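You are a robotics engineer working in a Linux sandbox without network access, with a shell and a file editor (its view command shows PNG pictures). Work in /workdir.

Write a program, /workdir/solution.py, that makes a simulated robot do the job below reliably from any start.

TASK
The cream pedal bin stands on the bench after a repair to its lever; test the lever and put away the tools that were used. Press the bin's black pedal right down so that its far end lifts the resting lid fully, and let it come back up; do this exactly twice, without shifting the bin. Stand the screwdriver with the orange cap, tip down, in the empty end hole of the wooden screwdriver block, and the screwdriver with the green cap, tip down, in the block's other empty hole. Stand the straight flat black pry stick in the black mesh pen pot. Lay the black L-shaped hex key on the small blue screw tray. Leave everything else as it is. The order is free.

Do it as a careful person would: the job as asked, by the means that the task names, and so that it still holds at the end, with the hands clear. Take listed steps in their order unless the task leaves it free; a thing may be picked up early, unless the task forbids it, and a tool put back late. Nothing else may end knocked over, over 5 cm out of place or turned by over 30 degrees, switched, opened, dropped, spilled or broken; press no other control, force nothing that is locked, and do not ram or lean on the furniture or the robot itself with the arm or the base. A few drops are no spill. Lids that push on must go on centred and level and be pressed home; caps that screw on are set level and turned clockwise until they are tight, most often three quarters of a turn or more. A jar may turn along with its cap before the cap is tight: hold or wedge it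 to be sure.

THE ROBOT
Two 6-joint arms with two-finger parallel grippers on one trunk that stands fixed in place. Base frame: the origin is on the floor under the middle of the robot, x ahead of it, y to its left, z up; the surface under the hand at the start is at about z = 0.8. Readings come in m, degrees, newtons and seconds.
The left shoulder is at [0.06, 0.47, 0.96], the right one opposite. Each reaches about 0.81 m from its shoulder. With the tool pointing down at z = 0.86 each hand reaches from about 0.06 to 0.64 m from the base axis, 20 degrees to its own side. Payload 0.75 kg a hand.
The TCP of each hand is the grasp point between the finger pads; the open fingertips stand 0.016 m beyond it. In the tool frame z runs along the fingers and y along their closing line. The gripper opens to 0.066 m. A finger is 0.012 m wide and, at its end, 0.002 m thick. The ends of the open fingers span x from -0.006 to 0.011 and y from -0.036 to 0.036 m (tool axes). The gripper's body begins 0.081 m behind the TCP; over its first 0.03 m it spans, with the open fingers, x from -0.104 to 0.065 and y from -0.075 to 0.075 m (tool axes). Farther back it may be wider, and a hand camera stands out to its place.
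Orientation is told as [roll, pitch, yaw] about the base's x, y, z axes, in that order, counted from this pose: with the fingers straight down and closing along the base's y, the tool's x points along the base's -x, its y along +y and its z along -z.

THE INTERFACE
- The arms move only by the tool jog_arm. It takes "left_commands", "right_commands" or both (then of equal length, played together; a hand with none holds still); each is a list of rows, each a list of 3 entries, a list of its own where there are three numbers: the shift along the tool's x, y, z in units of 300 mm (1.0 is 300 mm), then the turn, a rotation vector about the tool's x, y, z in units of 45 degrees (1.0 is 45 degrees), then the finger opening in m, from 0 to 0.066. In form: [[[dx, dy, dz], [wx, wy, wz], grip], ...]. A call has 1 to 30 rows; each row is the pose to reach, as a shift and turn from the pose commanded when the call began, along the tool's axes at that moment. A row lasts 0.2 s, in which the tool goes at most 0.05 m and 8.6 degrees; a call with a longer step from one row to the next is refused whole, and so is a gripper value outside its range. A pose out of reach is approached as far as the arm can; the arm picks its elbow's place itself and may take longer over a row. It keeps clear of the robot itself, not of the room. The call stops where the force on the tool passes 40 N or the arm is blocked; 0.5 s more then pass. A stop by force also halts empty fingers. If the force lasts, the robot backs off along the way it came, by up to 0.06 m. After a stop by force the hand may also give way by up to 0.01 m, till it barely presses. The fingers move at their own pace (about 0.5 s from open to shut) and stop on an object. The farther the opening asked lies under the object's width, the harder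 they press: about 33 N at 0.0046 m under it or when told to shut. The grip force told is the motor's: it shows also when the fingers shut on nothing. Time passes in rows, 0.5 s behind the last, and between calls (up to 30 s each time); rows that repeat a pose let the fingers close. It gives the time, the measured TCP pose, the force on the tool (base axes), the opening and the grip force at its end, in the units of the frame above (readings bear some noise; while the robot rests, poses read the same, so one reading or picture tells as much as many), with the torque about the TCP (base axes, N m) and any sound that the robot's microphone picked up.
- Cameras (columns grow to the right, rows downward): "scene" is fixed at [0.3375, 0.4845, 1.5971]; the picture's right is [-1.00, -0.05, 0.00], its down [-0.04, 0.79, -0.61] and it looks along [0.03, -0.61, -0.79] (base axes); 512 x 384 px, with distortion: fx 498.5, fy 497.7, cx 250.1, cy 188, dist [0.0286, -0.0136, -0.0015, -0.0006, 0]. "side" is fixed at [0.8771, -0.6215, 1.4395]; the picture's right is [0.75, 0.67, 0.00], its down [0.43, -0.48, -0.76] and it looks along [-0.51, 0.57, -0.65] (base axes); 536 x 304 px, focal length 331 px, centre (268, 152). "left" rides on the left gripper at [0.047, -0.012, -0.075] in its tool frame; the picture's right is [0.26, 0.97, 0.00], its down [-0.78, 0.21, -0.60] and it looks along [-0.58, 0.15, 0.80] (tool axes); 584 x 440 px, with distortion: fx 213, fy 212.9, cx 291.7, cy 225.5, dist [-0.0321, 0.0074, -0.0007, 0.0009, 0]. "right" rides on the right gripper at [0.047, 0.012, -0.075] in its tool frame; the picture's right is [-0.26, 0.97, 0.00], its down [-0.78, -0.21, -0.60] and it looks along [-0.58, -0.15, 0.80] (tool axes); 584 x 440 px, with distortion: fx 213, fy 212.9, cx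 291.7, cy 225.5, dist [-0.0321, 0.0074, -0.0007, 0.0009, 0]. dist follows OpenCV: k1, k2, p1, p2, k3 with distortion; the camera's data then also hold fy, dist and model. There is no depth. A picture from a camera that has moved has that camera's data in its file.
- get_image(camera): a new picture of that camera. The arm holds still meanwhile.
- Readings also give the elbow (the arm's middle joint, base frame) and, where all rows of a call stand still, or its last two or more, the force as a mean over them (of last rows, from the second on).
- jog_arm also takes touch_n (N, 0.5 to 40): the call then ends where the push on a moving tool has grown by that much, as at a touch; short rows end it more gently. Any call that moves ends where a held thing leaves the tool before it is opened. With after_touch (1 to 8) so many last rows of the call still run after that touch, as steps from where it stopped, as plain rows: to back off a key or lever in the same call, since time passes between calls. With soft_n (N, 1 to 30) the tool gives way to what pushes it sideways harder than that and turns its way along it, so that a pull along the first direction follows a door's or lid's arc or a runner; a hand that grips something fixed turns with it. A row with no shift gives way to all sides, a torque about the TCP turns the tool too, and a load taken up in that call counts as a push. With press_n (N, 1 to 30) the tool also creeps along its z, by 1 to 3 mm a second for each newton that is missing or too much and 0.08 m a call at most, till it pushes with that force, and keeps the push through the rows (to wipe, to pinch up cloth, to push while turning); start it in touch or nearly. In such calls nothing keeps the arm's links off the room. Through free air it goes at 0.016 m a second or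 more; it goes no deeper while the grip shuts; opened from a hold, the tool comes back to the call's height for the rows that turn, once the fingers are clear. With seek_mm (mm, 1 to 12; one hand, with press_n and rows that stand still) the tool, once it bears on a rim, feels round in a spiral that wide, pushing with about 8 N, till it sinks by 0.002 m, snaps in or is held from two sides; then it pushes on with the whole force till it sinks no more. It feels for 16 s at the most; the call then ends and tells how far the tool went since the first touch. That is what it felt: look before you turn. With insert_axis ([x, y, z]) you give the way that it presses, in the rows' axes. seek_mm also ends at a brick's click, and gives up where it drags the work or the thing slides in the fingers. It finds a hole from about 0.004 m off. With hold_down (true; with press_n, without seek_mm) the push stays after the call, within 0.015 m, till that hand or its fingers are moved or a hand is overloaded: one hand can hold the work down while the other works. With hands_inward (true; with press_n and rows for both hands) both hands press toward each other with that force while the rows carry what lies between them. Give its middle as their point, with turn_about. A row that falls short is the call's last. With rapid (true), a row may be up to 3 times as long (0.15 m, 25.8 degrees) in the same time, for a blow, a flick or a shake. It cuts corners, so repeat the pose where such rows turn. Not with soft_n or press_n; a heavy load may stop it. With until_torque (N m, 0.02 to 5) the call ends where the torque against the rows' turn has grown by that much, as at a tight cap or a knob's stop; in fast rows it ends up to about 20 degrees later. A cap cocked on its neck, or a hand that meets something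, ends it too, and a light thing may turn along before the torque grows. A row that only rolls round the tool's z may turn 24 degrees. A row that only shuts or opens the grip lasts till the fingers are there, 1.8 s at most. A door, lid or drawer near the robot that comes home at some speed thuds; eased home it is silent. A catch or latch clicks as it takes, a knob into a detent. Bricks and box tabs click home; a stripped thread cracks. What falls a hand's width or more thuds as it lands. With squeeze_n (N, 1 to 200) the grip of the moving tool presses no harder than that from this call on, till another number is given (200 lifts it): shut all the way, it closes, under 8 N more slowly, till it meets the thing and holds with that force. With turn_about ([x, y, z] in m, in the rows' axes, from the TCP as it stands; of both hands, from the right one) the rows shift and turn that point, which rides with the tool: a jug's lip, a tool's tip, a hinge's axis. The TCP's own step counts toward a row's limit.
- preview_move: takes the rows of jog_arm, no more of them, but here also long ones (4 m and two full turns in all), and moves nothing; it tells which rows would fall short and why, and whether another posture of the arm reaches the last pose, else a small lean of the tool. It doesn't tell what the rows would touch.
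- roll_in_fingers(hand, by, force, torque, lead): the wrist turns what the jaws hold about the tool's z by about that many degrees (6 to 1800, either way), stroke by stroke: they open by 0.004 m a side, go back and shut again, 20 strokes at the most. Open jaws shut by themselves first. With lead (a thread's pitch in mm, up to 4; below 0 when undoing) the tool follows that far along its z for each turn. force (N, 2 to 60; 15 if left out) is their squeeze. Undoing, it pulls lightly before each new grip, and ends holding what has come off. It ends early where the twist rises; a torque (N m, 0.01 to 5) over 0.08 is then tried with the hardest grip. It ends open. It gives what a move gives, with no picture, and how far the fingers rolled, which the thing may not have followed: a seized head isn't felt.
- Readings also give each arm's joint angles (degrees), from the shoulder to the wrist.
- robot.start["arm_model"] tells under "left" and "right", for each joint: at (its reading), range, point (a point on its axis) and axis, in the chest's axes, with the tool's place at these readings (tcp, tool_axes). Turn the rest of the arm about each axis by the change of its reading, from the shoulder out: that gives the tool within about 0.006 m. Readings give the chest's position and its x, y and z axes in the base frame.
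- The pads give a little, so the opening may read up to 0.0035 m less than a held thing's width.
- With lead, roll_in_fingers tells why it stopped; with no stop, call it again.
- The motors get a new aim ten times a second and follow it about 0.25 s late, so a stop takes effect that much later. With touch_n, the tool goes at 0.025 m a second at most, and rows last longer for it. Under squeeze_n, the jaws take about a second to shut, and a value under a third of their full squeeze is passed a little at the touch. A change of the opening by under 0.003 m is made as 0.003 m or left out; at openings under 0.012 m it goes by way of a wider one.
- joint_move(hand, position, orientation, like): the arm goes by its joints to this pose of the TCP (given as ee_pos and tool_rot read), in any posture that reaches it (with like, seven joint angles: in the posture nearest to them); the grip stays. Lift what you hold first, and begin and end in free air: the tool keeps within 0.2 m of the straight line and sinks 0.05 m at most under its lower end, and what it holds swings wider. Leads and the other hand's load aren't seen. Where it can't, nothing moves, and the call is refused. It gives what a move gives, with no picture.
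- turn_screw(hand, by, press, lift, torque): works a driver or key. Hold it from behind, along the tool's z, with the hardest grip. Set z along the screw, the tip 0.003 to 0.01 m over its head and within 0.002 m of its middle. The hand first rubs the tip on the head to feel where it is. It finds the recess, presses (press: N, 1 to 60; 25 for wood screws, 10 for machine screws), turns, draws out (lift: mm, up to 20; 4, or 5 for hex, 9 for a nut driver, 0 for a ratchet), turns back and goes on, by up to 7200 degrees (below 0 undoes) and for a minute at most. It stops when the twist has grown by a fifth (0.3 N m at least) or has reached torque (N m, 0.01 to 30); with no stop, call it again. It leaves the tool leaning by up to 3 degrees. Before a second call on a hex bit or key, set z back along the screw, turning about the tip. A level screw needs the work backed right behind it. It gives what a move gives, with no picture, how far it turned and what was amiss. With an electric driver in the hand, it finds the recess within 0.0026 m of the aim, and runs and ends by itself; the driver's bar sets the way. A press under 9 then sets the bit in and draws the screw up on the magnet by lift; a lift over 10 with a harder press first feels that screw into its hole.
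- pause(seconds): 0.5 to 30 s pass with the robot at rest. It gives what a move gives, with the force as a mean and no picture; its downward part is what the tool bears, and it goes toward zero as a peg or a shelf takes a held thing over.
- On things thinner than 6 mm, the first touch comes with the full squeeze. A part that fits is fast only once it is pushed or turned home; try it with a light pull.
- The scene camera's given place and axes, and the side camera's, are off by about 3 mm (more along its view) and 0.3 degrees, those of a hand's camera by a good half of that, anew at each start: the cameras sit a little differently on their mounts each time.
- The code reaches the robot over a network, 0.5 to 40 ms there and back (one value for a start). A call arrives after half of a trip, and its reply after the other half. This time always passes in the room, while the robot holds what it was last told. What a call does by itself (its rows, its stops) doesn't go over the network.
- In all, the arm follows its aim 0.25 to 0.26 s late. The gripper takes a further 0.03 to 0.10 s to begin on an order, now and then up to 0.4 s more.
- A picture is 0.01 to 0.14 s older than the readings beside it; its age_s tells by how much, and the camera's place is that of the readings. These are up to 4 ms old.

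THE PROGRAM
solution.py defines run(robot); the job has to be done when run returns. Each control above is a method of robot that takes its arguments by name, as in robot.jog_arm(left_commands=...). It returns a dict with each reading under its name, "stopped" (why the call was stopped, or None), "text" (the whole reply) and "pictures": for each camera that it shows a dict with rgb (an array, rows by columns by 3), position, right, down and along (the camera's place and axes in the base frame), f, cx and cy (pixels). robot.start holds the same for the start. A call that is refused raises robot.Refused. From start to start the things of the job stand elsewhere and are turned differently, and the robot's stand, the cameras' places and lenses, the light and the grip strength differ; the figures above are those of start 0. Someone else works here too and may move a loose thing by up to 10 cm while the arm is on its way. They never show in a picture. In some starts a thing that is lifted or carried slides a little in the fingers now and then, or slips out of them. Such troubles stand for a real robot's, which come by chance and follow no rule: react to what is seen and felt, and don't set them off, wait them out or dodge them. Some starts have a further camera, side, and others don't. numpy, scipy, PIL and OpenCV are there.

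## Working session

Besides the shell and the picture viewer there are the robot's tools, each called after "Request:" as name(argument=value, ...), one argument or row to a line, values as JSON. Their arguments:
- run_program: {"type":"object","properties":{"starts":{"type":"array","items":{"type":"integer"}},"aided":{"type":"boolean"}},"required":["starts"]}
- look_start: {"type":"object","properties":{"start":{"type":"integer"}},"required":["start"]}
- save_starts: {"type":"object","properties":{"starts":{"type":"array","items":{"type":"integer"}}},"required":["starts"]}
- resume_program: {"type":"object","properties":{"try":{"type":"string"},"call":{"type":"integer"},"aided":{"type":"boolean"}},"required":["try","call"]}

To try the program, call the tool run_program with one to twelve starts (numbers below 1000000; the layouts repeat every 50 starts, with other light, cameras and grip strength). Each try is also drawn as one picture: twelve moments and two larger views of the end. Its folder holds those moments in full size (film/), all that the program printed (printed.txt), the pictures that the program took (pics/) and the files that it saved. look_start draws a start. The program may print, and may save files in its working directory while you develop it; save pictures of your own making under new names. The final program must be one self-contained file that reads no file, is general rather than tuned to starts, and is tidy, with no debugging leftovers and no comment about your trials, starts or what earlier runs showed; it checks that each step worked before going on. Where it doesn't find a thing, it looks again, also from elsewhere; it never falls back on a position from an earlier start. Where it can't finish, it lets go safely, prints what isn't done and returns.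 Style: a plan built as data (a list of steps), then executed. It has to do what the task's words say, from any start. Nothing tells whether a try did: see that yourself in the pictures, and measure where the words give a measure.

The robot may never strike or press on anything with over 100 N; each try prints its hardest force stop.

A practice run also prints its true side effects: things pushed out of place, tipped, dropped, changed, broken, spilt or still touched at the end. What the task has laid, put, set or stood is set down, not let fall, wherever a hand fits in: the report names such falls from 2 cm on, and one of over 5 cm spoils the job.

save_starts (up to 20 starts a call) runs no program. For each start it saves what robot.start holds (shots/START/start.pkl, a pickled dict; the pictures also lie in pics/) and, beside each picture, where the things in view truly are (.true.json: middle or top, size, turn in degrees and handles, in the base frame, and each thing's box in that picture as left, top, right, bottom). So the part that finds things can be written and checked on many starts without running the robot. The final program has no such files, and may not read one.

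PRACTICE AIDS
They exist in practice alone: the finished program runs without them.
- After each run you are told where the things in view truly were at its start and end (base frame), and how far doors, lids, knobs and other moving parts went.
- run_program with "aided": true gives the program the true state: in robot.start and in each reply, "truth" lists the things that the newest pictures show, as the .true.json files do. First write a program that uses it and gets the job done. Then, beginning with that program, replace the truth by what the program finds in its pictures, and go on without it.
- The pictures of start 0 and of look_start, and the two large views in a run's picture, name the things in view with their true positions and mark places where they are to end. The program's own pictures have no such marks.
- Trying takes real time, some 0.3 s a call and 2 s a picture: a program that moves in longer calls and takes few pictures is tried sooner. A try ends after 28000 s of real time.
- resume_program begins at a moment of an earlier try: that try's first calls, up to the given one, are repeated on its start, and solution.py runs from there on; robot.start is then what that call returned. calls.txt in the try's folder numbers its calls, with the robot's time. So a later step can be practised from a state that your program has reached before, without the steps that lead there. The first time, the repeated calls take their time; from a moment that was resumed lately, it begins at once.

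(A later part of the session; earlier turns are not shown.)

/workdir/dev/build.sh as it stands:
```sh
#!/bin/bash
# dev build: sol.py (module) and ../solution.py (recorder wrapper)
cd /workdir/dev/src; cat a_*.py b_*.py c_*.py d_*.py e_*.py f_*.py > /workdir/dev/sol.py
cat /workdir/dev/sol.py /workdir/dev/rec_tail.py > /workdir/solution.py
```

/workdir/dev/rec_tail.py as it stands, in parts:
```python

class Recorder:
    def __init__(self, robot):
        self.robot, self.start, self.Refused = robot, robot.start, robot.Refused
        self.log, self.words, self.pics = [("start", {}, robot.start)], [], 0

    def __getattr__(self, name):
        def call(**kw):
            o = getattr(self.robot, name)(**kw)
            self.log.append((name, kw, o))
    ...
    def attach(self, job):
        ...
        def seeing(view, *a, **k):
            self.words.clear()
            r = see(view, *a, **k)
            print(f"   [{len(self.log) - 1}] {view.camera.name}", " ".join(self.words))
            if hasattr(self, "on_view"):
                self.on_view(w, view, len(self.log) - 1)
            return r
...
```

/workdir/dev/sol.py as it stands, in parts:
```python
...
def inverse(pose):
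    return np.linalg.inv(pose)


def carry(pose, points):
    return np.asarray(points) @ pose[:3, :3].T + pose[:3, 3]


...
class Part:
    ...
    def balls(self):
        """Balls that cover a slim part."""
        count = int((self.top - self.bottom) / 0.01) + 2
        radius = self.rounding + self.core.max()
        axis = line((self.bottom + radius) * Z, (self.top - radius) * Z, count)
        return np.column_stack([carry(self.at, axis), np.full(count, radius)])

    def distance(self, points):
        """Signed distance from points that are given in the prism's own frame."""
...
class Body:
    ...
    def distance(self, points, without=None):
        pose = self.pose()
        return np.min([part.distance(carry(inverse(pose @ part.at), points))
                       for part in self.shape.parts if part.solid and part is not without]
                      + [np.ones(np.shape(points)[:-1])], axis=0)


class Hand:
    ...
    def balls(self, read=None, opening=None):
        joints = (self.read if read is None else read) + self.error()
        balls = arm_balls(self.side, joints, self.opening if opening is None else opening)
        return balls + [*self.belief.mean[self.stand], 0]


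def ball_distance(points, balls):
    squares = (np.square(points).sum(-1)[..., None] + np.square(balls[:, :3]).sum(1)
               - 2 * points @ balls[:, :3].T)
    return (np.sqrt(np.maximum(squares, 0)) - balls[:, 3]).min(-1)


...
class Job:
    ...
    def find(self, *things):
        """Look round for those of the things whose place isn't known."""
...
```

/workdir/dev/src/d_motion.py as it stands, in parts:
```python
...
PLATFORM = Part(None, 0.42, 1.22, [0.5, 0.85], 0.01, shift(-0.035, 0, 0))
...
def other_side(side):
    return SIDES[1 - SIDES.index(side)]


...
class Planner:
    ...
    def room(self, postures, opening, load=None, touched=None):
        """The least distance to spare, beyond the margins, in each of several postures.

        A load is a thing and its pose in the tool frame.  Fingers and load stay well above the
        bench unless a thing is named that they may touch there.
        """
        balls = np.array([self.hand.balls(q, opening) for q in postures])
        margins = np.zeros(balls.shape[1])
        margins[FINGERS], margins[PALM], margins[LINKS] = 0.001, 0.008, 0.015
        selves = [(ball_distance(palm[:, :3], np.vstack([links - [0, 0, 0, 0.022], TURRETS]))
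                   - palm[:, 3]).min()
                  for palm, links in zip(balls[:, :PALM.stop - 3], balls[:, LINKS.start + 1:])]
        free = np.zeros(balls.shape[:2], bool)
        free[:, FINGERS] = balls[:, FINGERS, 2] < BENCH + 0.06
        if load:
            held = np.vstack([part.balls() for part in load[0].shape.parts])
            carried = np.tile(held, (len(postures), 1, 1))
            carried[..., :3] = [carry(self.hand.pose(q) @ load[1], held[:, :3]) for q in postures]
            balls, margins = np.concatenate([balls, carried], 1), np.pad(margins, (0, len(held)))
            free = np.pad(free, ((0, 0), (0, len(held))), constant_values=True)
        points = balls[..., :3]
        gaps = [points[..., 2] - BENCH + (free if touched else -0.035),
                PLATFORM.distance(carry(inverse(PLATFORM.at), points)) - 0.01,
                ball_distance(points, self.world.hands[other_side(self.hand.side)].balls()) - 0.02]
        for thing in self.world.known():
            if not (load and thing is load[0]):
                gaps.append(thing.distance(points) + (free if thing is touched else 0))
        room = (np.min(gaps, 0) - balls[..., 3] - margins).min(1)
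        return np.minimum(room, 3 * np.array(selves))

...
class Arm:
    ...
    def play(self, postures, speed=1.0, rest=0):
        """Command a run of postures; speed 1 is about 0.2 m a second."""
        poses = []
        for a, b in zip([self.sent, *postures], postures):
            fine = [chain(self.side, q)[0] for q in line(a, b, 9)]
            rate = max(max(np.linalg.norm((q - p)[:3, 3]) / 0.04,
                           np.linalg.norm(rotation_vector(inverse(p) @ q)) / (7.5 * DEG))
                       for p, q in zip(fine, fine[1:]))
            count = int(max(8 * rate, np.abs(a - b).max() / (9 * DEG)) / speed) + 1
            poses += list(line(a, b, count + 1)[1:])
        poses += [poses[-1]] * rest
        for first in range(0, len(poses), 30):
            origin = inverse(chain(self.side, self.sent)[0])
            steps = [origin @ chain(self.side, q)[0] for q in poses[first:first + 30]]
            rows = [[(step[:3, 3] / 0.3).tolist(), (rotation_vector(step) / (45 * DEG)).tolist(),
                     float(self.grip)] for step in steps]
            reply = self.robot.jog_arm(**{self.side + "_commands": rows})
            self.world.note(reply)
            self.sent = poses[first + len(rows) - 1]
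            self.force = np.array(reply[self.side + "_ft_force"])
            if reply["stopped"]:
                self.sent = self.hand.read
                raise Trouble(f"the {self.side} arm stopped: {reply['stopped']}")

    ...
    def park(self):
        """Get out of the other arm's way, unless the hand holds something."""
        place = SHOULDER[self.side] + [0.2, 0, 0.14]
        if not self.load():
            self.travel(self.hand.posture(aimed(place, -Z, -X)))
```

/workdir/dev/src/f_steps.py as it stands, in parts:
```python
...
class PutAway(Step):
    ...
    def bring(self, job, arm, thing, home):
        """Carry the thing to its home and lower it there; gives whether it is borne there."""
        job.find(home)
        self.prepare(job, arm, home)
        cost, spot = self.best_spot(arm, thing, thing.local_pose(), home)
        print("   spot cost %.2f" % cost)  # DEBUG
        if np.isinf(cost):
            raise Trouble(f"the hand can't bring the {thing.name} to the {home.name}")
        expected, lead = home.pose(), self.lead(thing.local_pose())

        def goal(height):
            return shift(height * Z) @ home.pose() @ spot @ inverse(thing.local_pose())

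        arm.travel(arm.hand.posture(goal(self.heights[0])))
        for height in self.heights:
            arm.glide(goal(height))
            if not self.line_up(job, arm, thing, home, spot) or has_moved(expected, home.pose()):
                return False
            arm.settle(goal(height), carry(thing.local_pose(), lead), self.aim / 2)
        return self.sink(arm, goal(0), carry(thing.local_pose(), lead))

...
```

```bash
cd /workdir/dev; python - <<'E'
s=open('src/d_motion.py').read()
s=s.replace('''                PLATFORM.distance(carry(inverse(PLATFORM.at), points)) - 0.01,
                ball_distance(points, self.world.hands[other_side(self.hand.side)].balls()) - 0.02]
''','''                PLATFORM.distance(carry(inverse(PLATFORM.at), points)) - 0.01]
        if not touched:
            other = self.world.hands[other_side(self.hand.side)]
            gaps.append(ball_distance(points, other.balls()) - 0.02)
''')
s=s.replace('''        A load is a thing and its pose in the tool frame.  Fingers and load stay well above the
        bench unless a thing is named that they may touch there.
''','''        A load is a thing and its pose in the tool frame.  Fingers and load stay well above the
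        bench unless a thing is named that they work on there, with the other arm parked.
''')
s=s.replace("range(0, len(poses), 30)","range(0, len(poses), 20)").replace("poses[first:first + 30]","poses[first:first + 20]")
open('src/d_motion.py','w').write(s)
s=open('src/f_steps.py').read()
s=s.replace('''        job.find(home)
        self.prepare''','''        job.find(home)
        job.other(arm).park()
        self.prepare''')
open('src/f_steps.py','w').write(s)
E
./build.sh; export OMP_NUM_THREADS=1 OPENBLAS_NUM_THREADS=1; python mock.py $(seq 0 24) > /tmp/m0.txt 2>&1 & python mock.py $(seq 25 49) > /tmp/m1.txt 2>&1; wait; cat /tmp/m0.txt /tmp/m1.txt | sed 's/ cost//g; s/\[[^|]*//g'
```

```text
0 6s 159 892 44 press 1.26 left|press 1.26 left|grasp 0.00 right |spot 0.00|grasp 0.30 right |spot 0.29|grasp 0.41 right |spot 0.40|grasp 0.57 left |spot 0.23
1 0s 0 0 0 
  Traceback (most recent call last):|
    File "/workdir/dev/mock.py", line 47, in <module>|
      with contextlib.redirect_stdout(out): sol.run(m)|
    File "/workdir/dev/sol.py", line 1464, in run|
      job = Job(robot)|
    File "/workdir/dev/sol.py", line 1069, in __init__|
      robot.attach(self)  # DEBUG|
    File "/workdir/dev/mock.py", line 12, in attach|
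      b=w.things|
  KeyError: 'pedal bin lid'
2 7s 160 896 44 press 1.01 left|press 1.01 left|grasp 0.00 right |spot 0.00|grasp 0.72 right |spot 0.24|grasp 1.57 right |spot 0.42|grasp 0.23 left |spot 0.23
3 6s 161 859 44 press 0.99 left|press 0.99 left|grasp 0.02 right |spot 0.00|grasp 0.48 right |spot 0.47|grasp 0.40 left |spot 0.35|grasp 1.05 left |spot 0.16
4 0s 0 0 0 
  Traceback (most recent call last):|
    File "/workdir/dev/mock.py", line 47, in <module>|
      with contextlib.redirect_stdout(out): sol.run(m)|
    File "/workdir/dev/sol.py", line 1464, in run|
      job = Job(robot)|
    File "/workdir/dev/sol.py", line 1069, in __init__|
      robot.attach(self)  # DEBUG|
    File "/workdir/dev/mock.py", line 11, in attach|
      else: t.put(true_pose(n,s.T),spread(0,0,0,0)); t.likeness=1|
    File "/workdir/dev/dbg.py", line 26, in true_pose|
      t=T|
  KeyError: 'driver block'
5 7s 159 864 44 press 1.00 left|press 1.00 left|grasp 0.04 right |spot 0.00|grasp 0.32 right |spot 0.30|grasp 0.48 right |spot 0.41|grasp 0.24 left |spot 0.23
6 7s 159 886 44 press 1.38 left|press 1.38 left|grasp 0.01 right |spot 0.00|grasp 0.32 right |spot 0.30|grasp 0.49 right |spot 0.41|grasp 0.24 left |spot 0.23
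7 7s 161 898 44 press 1.01 left|press 1.01 left|grasp 0.02 right |spot 0.00|grasp 0.72 right |spot 0.24|grasp 1.57 right |spot 0.42|grasp 0.23 left |spot 0.23
8 6s 160 876 44 press 2.58 right|press 2.58 right|grasp 0.01 right |spot 0.00|grasp 0.26 right |spot 0.24|grasp 0.38 right |spot 0.28|grasp 0.40 left |spot 0.16
9 6s 160 875 44 press 1.14 left|press 1.14 left|grasp 0.49 right |spot 0.00|grasp 0.45 right |spot 0.43|grasp 0.77 right |spot 0.67|grasp 0.23 left |spot 0.23
10 6s 159 869 44 press 0.99 left|press 0.99 left|grasp 0.00 right |spot 0.00|grasp 0.48 right |spot 0.47|grasp 0.40 left |spot 0.35|grasp 0.42 left |spot 0.23
11 7s 161 909 44 press 1.00 left|press 1.00 left|grasp 0.02 right |spot 0.00|grasp 0.32 right |spot 0.30|grasp 0.48 right |spot 0.41|grasp 0.31 left |spot 0.23
12 7s 159 875 44 press 1.14 left|press 1.14 left|grasp 0.03 right |spot 0.00|grasp 0.26 right |spot 0.24|grasp 1.25 right |spot 0.23|grasp 0.24 right |spot 0.23
13 7s 160 882 44 press 1.14 left|press 1.14 left|grasp 0.00 right |spot 0.00|grasp 0.26 right |spot 0.24|grasp 0.33 right |spot 0.28|grasp 0.23 left |spot 0.23
14 7s 161 917 44 press 1.00 left|press 1.00 left|grasp 0.07 right |spot 0.00|grasp 0.32 right |spot 0.30|grasp 0.48 right |spot 0.41|grasp 0.23 left |spot 0.23
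15 6s 158 861 44 press 2.79 left|press 2.79 left|grasp 0.00 right |spot 0.00|grasp 0.23 left |spot 0.21|grasp 0.41 left |spot 0.39|grasp 0.23 left |spot 0.23
16 8s 160 893 44 press 1.01 left|press 1.01 left|grasp 0.01 right |spot 0.00|grasp 0.77 right |spot 0.24|grasp 1.62 right |spot 0.30|grasp 0.59 left |spot 0.16
17 7s 162 923 44 press 1.00 left|press 1.00 left|grasp 0.00 right |spot 0.00|grasp 0.32 right |spot 0.30|grasp 0.48 right |spot 0.41|grasp 0.24 left |spot 0.23
18 6s 160 878 44 press 0.99 left|press 0.99 left|grasp 0.00 right |spot 0.00|grasp 0.26 left |spot 0.24|grasp 0.33 left |spot 0.28|grasp 0.23 left |spot 0.23
19 0s 0 0 0 
  Traceback (most recent call last):|
    File "/workdir/dev/mock.py", line 47, in <module>|
      with contextlib.redirect_stdout(out): sol.run(m)|
    File "/workdir/dev/sol.py", line 1464, in run|
      job = Job(robot)|
    File "/workdir/dev/sol.py", line 1069, in __init__|
      robot.attach(self)  # DEBUG|
    File "/workdir/dev/mock.py", line 12, in attach|
      b=w.things|
  KeyError: 'pedal bin lid'
20 7s 161 903 44 press 1.00 left|press 1.00 left|grasp 0.00 right |spot 0.00|grasp 0.32 right |spot 0.30|grasp 0.48 right |spot 0.41|grasp 0.23 left |spot 0.23
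21 0s 0 0 0 
  Traceback (most recent call last):|
    File "/workdir/dev/mock.py", line 47, in <module>|
      with contextlib.redirect_stdout(out): sol.run(m)|
    File "/workdir/dev/sol.py", line 1464, in run|
      job = Job(robot)|
    File "/workdir/dev/sol.py", line 1069, in __init__|
      robot.attach(self)  # DEBUG|
    File "/workdir/dev/mock.py", line 11, in attach|
      else: t.put(true_pose(n,s.T),spread(0,0,0,0)); t.likeness=1|
    File "/workdir/dev/dbg.py", line 26, in true_pose|
      t=T|
  KeyError: 'driver block'
22 7s 159 864 44 press 1.14 left|press 1.14 left|grasp 0.02 right |spot 0.00|grasp 0.26 right |spot 0.24|grasp 0.34 right |spot 0.28|grasp 1.41 left |spot 0.74
23 7s 156 856 44 press 0.99 left|press 0.99 left|grasp 0.01 right |spot 0.00|grasp 0.82 right |spot 0.46|grasp 1.57 left |spot 0.42|grasp 0.24 left |spot 0.23
24 7s 159 869 44 press 1.00 left|press 1.00 left|grasp 0.33 right |spot 0.00|grasp 0.32 right |spot 0.30|grasp 0.48 right |spot 0.41|grasp 0.32 left |spot 0.16
25 6s 160 855 44 press 0.99 left|press 0.99 left|grasp 0.00 right |spot 0.00|grasp 0.26 left |spot 0.24|grasp 0.33 left |spot 0.28|grasp 0.58 left |spot 0.23
26 7s 161 894 44 press 1.00 left|press 1.00 left|grasp 0.02 right |spot 0.00|grasp 0.32 right |spot 0.30|grasp 0.48 right |spot 0.41|grasp 0.28 left |spot 0.16
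27 7s 159 889 44 press 1.00 left|press 1.00 left|grasp 0.01 right |spot 0.00|grasp 0.32 right |spot 0.30|grasp 0.48 right |spot 0.41|grasp 0.23 left |spot 0.23
28 0s 0 0 0 
  Traceback (most recent call last):|
    File "/workdir/dev/mock.py", line 47, in <module>|
      with contextlib.redirect_stdout(out): sol.run(m)|
    File "/workdir/dev/sol.py", line 1464, in run|
      job = Job(robot)|
    File "/workdir/dev/sol.py", line 1069, in __init__|
      robot.attach(self)  # DEBUG|
    File "/workdir/dev/mock.py", line 11, in attach|
      else: t.put(true_pose(n,s.T),spread(0,0,0,0)); t.likeness=1|
    File "/workdir/dev/dbg.py", line 26, in true_pose|
      t=T|
  KeyError: 'driver block'
29 6s 162 881 44 press 0.99 left|press 0.99 left|grasp 0.01 right |spot 0.00|grasp 0.26 left |spot 0.24|grasp 0.33 left |spot 0.28|grasp 0.23 left |spot 0.23
30 7s 160 880 44 press 1.00 left|press 1.00 left|grasp 0.00 right |spot 0.00|grasp 0.32 right |spot 0.30|grasp 0.48 right |spot 0.41|grasp 0.59 left |spot 0.23
31 7s 160 893 44 press 1.00 left|press 1.00 left|grasp 0.00 right |spot 0.00|grasp 0.32 right |spot 0.30|grasp 0.48 right |spot 0.41|grasp 0.24 left |spot 0.23
32 7s 100 699 34 
  Trouble while trying to press the pedal the first time: no hand can get at the pedal.|
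  Trouble while trying to press the pedal the second time: no hand can get at the pedal.|grasp 0.00 right |spot 0.00|grasp 0.32 right |spot 0.30|grasp 1.09 right |spot 0.40|grasp 0.40 left |spot 0.23|
  Trouble while trying to press the pedal the first time: no hand can get at the pedal.|
  Trouble while trying to press the pedal the second time: no hand can get at the pedal.|
  Trouble while trying to press the pedal the first time: no hand can get at the pedal.|
  Trouble while trying to press the pedal the second time: no hand can get at the pedal.|
  Trouble while trying to press the pedal the first time: no hand can get at the pedal.|
  Trouble while trying to press the pedal the second time: no hand can get at the pedal.|
  Not done: press the pedal the first time.|
  Not done: press the pedal the second time.
33 6s 159 880 44 press 3.24 right|press 3.24 right|grasp 0.04 right |spot 0.00|grasp 0.26 right |spot 0.24|grasp 0.46 right |spot 0.29|grasp 0.27 left |spot 0.23
34 7s 162 917 44 press 1.00 left|press 1.00 left|grasp 0.00 right |spot 0.00|grasp 0.32 right |spot 0.30|grasp 0.48 right |spot 0.41|grasp 0.24 left |spot 0.23
35 7s 159 873 44 press 1.14 left|press 1.14 left|grasp 0.00 right |spot 0.00|grasp 0.26 right |spot 0.24|grasp 0.34 right |spot 0.28|grasp 0.44 left |spot 0.23
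36 6s 164 928 44 press 2.42 left|press 2.42 left|grasp 0.00 right |spot 0.00|grasp 0.26 left |spot 0.24|grasp 0.35 left |spot 0.28|grasp 0.40 left |spot 0.23
37 7s 160 900 44 press 1.00 left|press 1.00 left|grasp 0.00 right |spot 0.00|grasp 0.32 right |spot 0.30|grasp 0.48 right |spot 0.41|grasp 0.49 left |spot 0.16
38 7s 160 900 44 press 1.50 left|press 1.50 left|grasp 0.01 right |spot 0.00|grasp 0.32 right |spot 0.30|grasp 0.48 right |spot 0.41|grasp 0.37 left |spot 0.23
39 7s 160 876 44 press 1.66 left|press 1.66 left|grasp 0.00 right |spot 0.00|grasp 0.48 right |spot 0.47|grasp 0.40 left |spot 0.35|grasp 0.50 left |spot 0.23
40 7s 160 893 44 press 0.99 left|press 0.99 left|grasp 0.01 right |spot 0.00|grasp 0.81 right |spot 0.46|grasp 1.57 left |spot 0.42|grasp 0.24 left |spot 0.23
41 7s 158 894 44 press 0.99 left|press 0.99 left|grasp 0.01 right |spot 0.00|grasp 0.81 right |spot 0.46|grasp 1.57 left |spot 0.42|grasp 0.79 left |spot 0.23
42 6s 160 875 44 press 1.27 left|press 1.27 left|grasp 0.00 right |spot 0.00|grasp 0.30 right |spot 0.29|grasp 0.87 right |spot 0.42|grasp 0.48 right |spot 0.36
43 6s 159 870 44 press 0.99 left|press 0.99 left|grasp 0.00 right |spot 0.00|grasp 0.26 left |spot 0.24|grasp 1.06 left |spot 0.28|grasp 0.23 left |spot 0.23
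44 7s 163 922 44 press 1.00 left|press 1.00 left|grasp 0.00 right |spot 0.00|grasp 0.32 right |spot 0.30|grasp 0.48 right |spot 0.41|grasp 0.23 left |spot 0.23
45 6s 160 871 44 press 0.99 left|press 0.99 left|grasp 0.00 right |spot 0.00|grasp 0.28 left |spot 0.24|grasp 0.33 left |spot 0.28|grasp 0.23 left |spot 0.23
46 6s 159 840 44 press 0.99 left|press 0.99 left|grasp 0.00 right |spot 0.00|grasp 0.26 left |spot 0.24|grasp 0.33 left |spot 0.28|grasp 0.23 left |spot 0.23
47 7s 160 914 44 press 1.00 left|press 1.00 left|grasp 0.00 right |spot 0.00|grasp 0.32 right |spot 0.30|grasp 0.56 right |spot 0.41|grasp 0.27 left |spot 0.23
48 6s 159 876 44 press 0.99 left|press 0.99 left|grasp 0.45 right |spot 0.00|grasp 0.48 right |spot 0.47|grasp 0.40 left |spot 0.35|grasp 0.23 left |spot 0.23
49 7s 163 908 44 press 1.14 left|press 1.14 left|grasp 0.01 right |spot 0.00|grasp 0.26 right |spot 0.24|grasp 0.33 right |spot 0.28|grasp 0.34 left |spot 0.23
```

Request:
run_program(
  starts=[0],
)

```text
start 0: the program crashed; ended at 0 s after 0 calls; force stops 0; side effects: none; picture: runs/007_start0/film.png
truly, at the start (base frame, m): star driver middle [0.402, -0.03, 0.807], turned -90.0 degrees; orange driver's hole top [0.61, -0.096, 0.805], turned -90.0 degrees; five point driver middle [0.422, -0.15, 0.807], turned -90.0 degrees; green driver's hole top [0.61, -0.132, 0.805], turned -90.0 degrees; nylon pry stick middle [0.359, 0.04, 0.802], turned 162.0 degrees; pen pot middle [0.329, 0.165, 0.849], turned -157.0 degrees; hex key middle [0.332, -0.23, 0.802], turned 136.0 degrees; screw tray middle [0.455, -0.382, 0.804], turned -163.0 degrees; pedal middle [0.569, 0.079, 0.839], turned to -0.0 degrees (shut 0.0, open 6.0); flat driver middle [0.611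, -0.204, 0.872], turned -90.0 degrees; cross driver middle [0.611, -0.168, 0.872], turned -90.0 degrees; battery link middle [0.429, -0.415, 0.804], turned -155.0 degrees; driver block middle [0.61, -0.15, 0.821], turned -90.0 degrees; pedal bin lid middle [0.709, 0.129, 1.163], turned to -0.0 degrees (shut 0.0, open 94.0)
truly, at the end (base frame, m): star driver middle [0.402, -0.03, 0.807], turned -90.0 degrees; orange driver's hole top [0.61, -0.096, 0.805], turned -90.0 degrees; five point driver middle [0.422, -0.15, 0.807], turned -90.0 degrees; green driver's hole top [0.61, -0.132, 0.805], turned -90.0 degrees; nylon pry stick middle [0.359, 0.04, 0.802], turned 162.0 degrees; pen pot middle [0.329, 0.165, 0.849], turned -157.0 degrees; hex key middle [0.332, -0.23, 0.802], turned 136.0 degrees; screw tray middle [0.455, -0.382, 0.804], turned -163.0 degrees; pedal middle [0.569, 0.079, 0.839], turned to -0.0 degrees (shut 0.0, open 6.0); flat driver middle [0.611, -0.204, 0.872], turned -90.0 degrees; cross driver middle [0.611, -0.168, 0.872], turned -90.0 degrees; battery link middle [0.429, -0.415, 0.804], turned -155.0 degrees; driver block middle [0.61, -0.15, 0.821], turned -90.0 degrees; pedal bin lid middle [0.709, 0.129, 1.163], turned to -0.0 degrees (shut 0.0, open 94.0)
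truly, parts that move: pedal turns from 0 (shut) to 6 (open) degrees: -0 at the start, -0 to -0 on the way, -0 at the end; pedal bin lid turns from 0 (shut) to 94 (open) degrees: -0 at the start, -0 to -0 on the way, -0 at the end
   [0] left ?scre-0.00 ?bloc-0.00 ?oran-0.00 ?gree+0.77 ?pen +0.88 ?bin+1.00 ?pry +0.85 ?hex +1.00
Traceback (most recent call last):
  File "solution.py", line 1527, in run
    real_run(rec)
    ~~~~~~~~^^^^^
  File "solution.py", line 1464, in run
    job = Job(robot)
  File "solution.py", line 1071, in __init__
    self.world.see(self.world.view(side, robot.start["pictures"][side]))
    ~~~~~~~~~~~~~~^^^^^^^^^^^^^^^^^^^^^^^^^^^^^^^^^^^^^^^^^^^^^^^^^^^^^^
  File "solution.py", line 1514, in seeing
    self.on_view(w, view, len(self.log) - 1)
    ~~~~~~~~~~~~^^^^^^^^^^^^^^^^^^^^^^^^^^^^
TypeError: Recorder.__getattr__.<locals>.call() takes 0 positional arguments but 3 were given
```

```bash
cd /workdir/dev; sed -i 's/if hasattr(self, "on_view"):/if self.on_view:/; s/^class Recorder:/class Recorder:\n    on_view = None\n/' rec_tail.py; ./build.sh
```

```text
(no output)
```

Request:
run_program(
  starts=[0],
)

```text
start 0: the program ran to its end; ended at 439 s after 335 calls; force stops 0; side effects: none; picture: runs/008_start0/film.png
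truly, at the start (base frame, m): star driver middle [0.402, -0.03, 0.807], turned -90.0 degrees; orange driver's hole top [0.61, -0.096, 0.805], turned -90.0 degrees; five point driver middle [0.422, -0.15, 0.807], turned -90.0 degrees; green driver's hole top [0.61, -0.132, 0.805], turned -90.0 degrees; nylon pry stick middle [0.359, 0.04, 0.802], turned 162.0 degrees; pen pot middle [0.329, 0.165, 0.849], turned -157.0 degrees; hex key middle [0.332, -0.23, 0.802], turned 136.0 degrees; screw tray middle [0.455, -0.382, 0.804], turned -163.0 degrees; pedal middle [0.569, 0.079, 0.839], turned to -0.0 degrees (shut 0.0, open 6.0); flat driver middle [0.611, -0.204, 0.872], turned -90.0 degrees; cross driver middle [0.611, -0.168, 0.872], turned -90.0 degrees; battery link middle [0.429, -0.415, 0.804], turned -155.0 degrees; driver block middle [0.61, -0.15, 0.821], turned -90.0 degrees; pedal bin lid middle [0.709, 0.129, 1.163], turned to -0.0 degrees (shut 0.0, open 94.0)
truly, at the end (base frame, m): star driver middle [0.609, -0.096, 0.872], turned 97.0 degrees; orange driver's hole top [0.611, -0.095, 0.805], turned -90.0 degrees; five point driver middle [0.612, -0.133, 0.872], turned 85.0 degrees; green driver's hole top [0.611, -0.131, 0.805], turned -90.0 degrees; nylon pry stick middle [0.335, 0.162, 0.863], turned 1.0 degrees; pen pot middle [0.327, 0.164, 0.849], turned -156.0 degrees; hex key middle [0.446, -0.372, 0.805], turned 176.0 degrees; screw tray middle [0.454, -0.38, 0.804], turned -163.0 degrees; pedal middle [0.571, 0.077, 0.839], turned to -0.0 degrees (shut 0.0, open 6.0); battery link middle [0.428, -0.413, 0.804], turned -155.0 degrees; fault note middle [0.5, 0.4, 0.8], turned -90.0 degrees
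truly, parts that move: pedal turns from 0 (shut) to 6 (open) degrees: -0 at the start, -0 to 6.5 on the way, -0 at the end; pedal bin lid turns from 0 (shut) to 94 (open) degrees: -0 at the start, -0 to 5.8 on the way, -0 at the end; laptop lid turns from 0 (shut) to 125 (open) degrees: -0 at the start, -0 to -0 on the way, -0 at the end
 1.0/0.0/0!! ?scre-0.82 ?pry +0.83
   grasp cost 0.27 left [ 0.21  0.   -0.98] [-0.98  0.   -0.21] [-0.053 -0.     0.016]
   [281] left bloc 0.8/0.9/1 blue 1.0/1.0/1 yell 0.9/1.0/0 oran 1.0/1.0/0 gree 1.0/1.0/0 pen  0.1/1.0/0 bin 0.2/0.9/0 pry  1.0/0.9/0 ?scre-0.82 ?pry +1.00
   grasp cost 0.27 left [-0.21  0.   -0.98] [ 0.98  0.   -0.21] [ 0.053 -0.     0.016]
   [284] left bloc 0.8/0.9/0 blue 1.0/1.0/0 yell 0.9/1.0/0 oran 1.0/1.0/0 gree 1.0/1.0/0 pen  0.1/1.0/0 bin 0.2/0.9/0 pry  1.0/0.9/0 ?scre-0.82
   [286] left bloc 0.9/0.9/0 blue 0.5/1.0/0 yell 0.5/1.0/0 oran 0.5/1.0/0 gree 0.5/1.0/0 bin 0.2/0.9/0 pry  1.0/0.9/0 ?scre-0.82
      low [-0.1 -0.2  3.7] [ 0.8 -1.4  5.3] lag 7.9
      low [-0.3  0.8  1. ] [-3.7  4.4  6.8] lag 7.4
      low [-0.3  0.5  1. ] [-4.1  4.4  9.7] lag 10.8
      low [-0.3  0.1  0.8] [ 0.  -2.  15.9] lag 12.7
      low [-0.3 -0.1  0.8] [-1.2 -0.7 20.5] lag 14.5
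   grip 0.0049 height 0.0008058515262749921
   [305] left scre 0.4/1.0/0 pry  0.1/0.3/0!! hex  0.5/0.5/8!! ?scre+0.82
   spot cost 0.16
   [309] left scre 1.0/1.0/0 bloc 0.8/1.0/1 blue 0.7/1.0/1 yell 0.7/1.0/0 oran 0.9/1.0/0 gree 0.9/1.0/0 bin 0.4/0.9/0 pry  0.1/1.0/0 hex  1.0/0.1/2!! ?scre+1.00
   doubt 8.5 {'green driver', 'block', 'screw tray', 'orange driver', 'bin', 'pry stick', 'blue driver', 'yellow driver'}
   [311] right pen  0.7/1.0/0 bin 0.2/1.0/0 pry  0.8/0.9/0
   doubt 2.6 {'green driver', 'block', 'screw tray', 'orange driver', 'bin', 'pen pot', 'pry stick', 'blue driver', 'yellow driver'}
      low [ 0.2 -1.  11.6] [ 2.7 -1.8  3.8] lag 6.3
      low [ 0.4  1.  10. ] [ 0.6 -1.1  5.6] lag 6.6
      low [-0.4  0.2  7.2] [ 0.7 -1.6  4. ] lag 6.5
      low [ 0.2 -0.1  6. ] [-1.5  0.4  3.8] lag 7.3
      low [-0.  -0.2  4. ] [-0.2 -1.8  5.5] lag 6.8
      low [ 1.  -0.2  2. ] [ 0.8 -1.8  5.3] lag 7.3
      low [0.8 0.3 0.6] [ 1.5 -1.9  4.8] lag 8.0
      low [-1.5 -1.6 -2.1] [-1.   1.4  4.3] lag 7.4
      low [-0.6 -0.5 -4.3] [-0.1  0.   4.1] lag 6.6
      low [ 1.5  1.1 -6.9] [ 1.3 -0.6  5. ] lag 6.1
      low [ 1.3  0.7 -8.4] [ 1.3 -1.8  6.8] lag 7.1
      low [ 1.8 -0.  -8.7] [ 1.8 -1.   8.8] lag 9.0
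      low [ 1.7 -0.  -8.8] [0.6 1.2 8.5] lag 11.1
      low [ 1.5 -1.5 -9.1] [-0.9 12.   6.3] lag 8.6
   [332] left bloc 0.5/0.9/0 blue 0.1/0.9/0 oran 0.6/1.0/0 gree 0.3/1.0/0 pen  0.3/0.8/1 bin 0.3/1.0/0 pry  0.5/1.0/0
   after {'green driver', 'block', 'blue driver', 'orange driver', 'bin', 'pry stick', 'pen pot'} [ 0.0066 -0.0026  0.0588]
== take the hands clear
```

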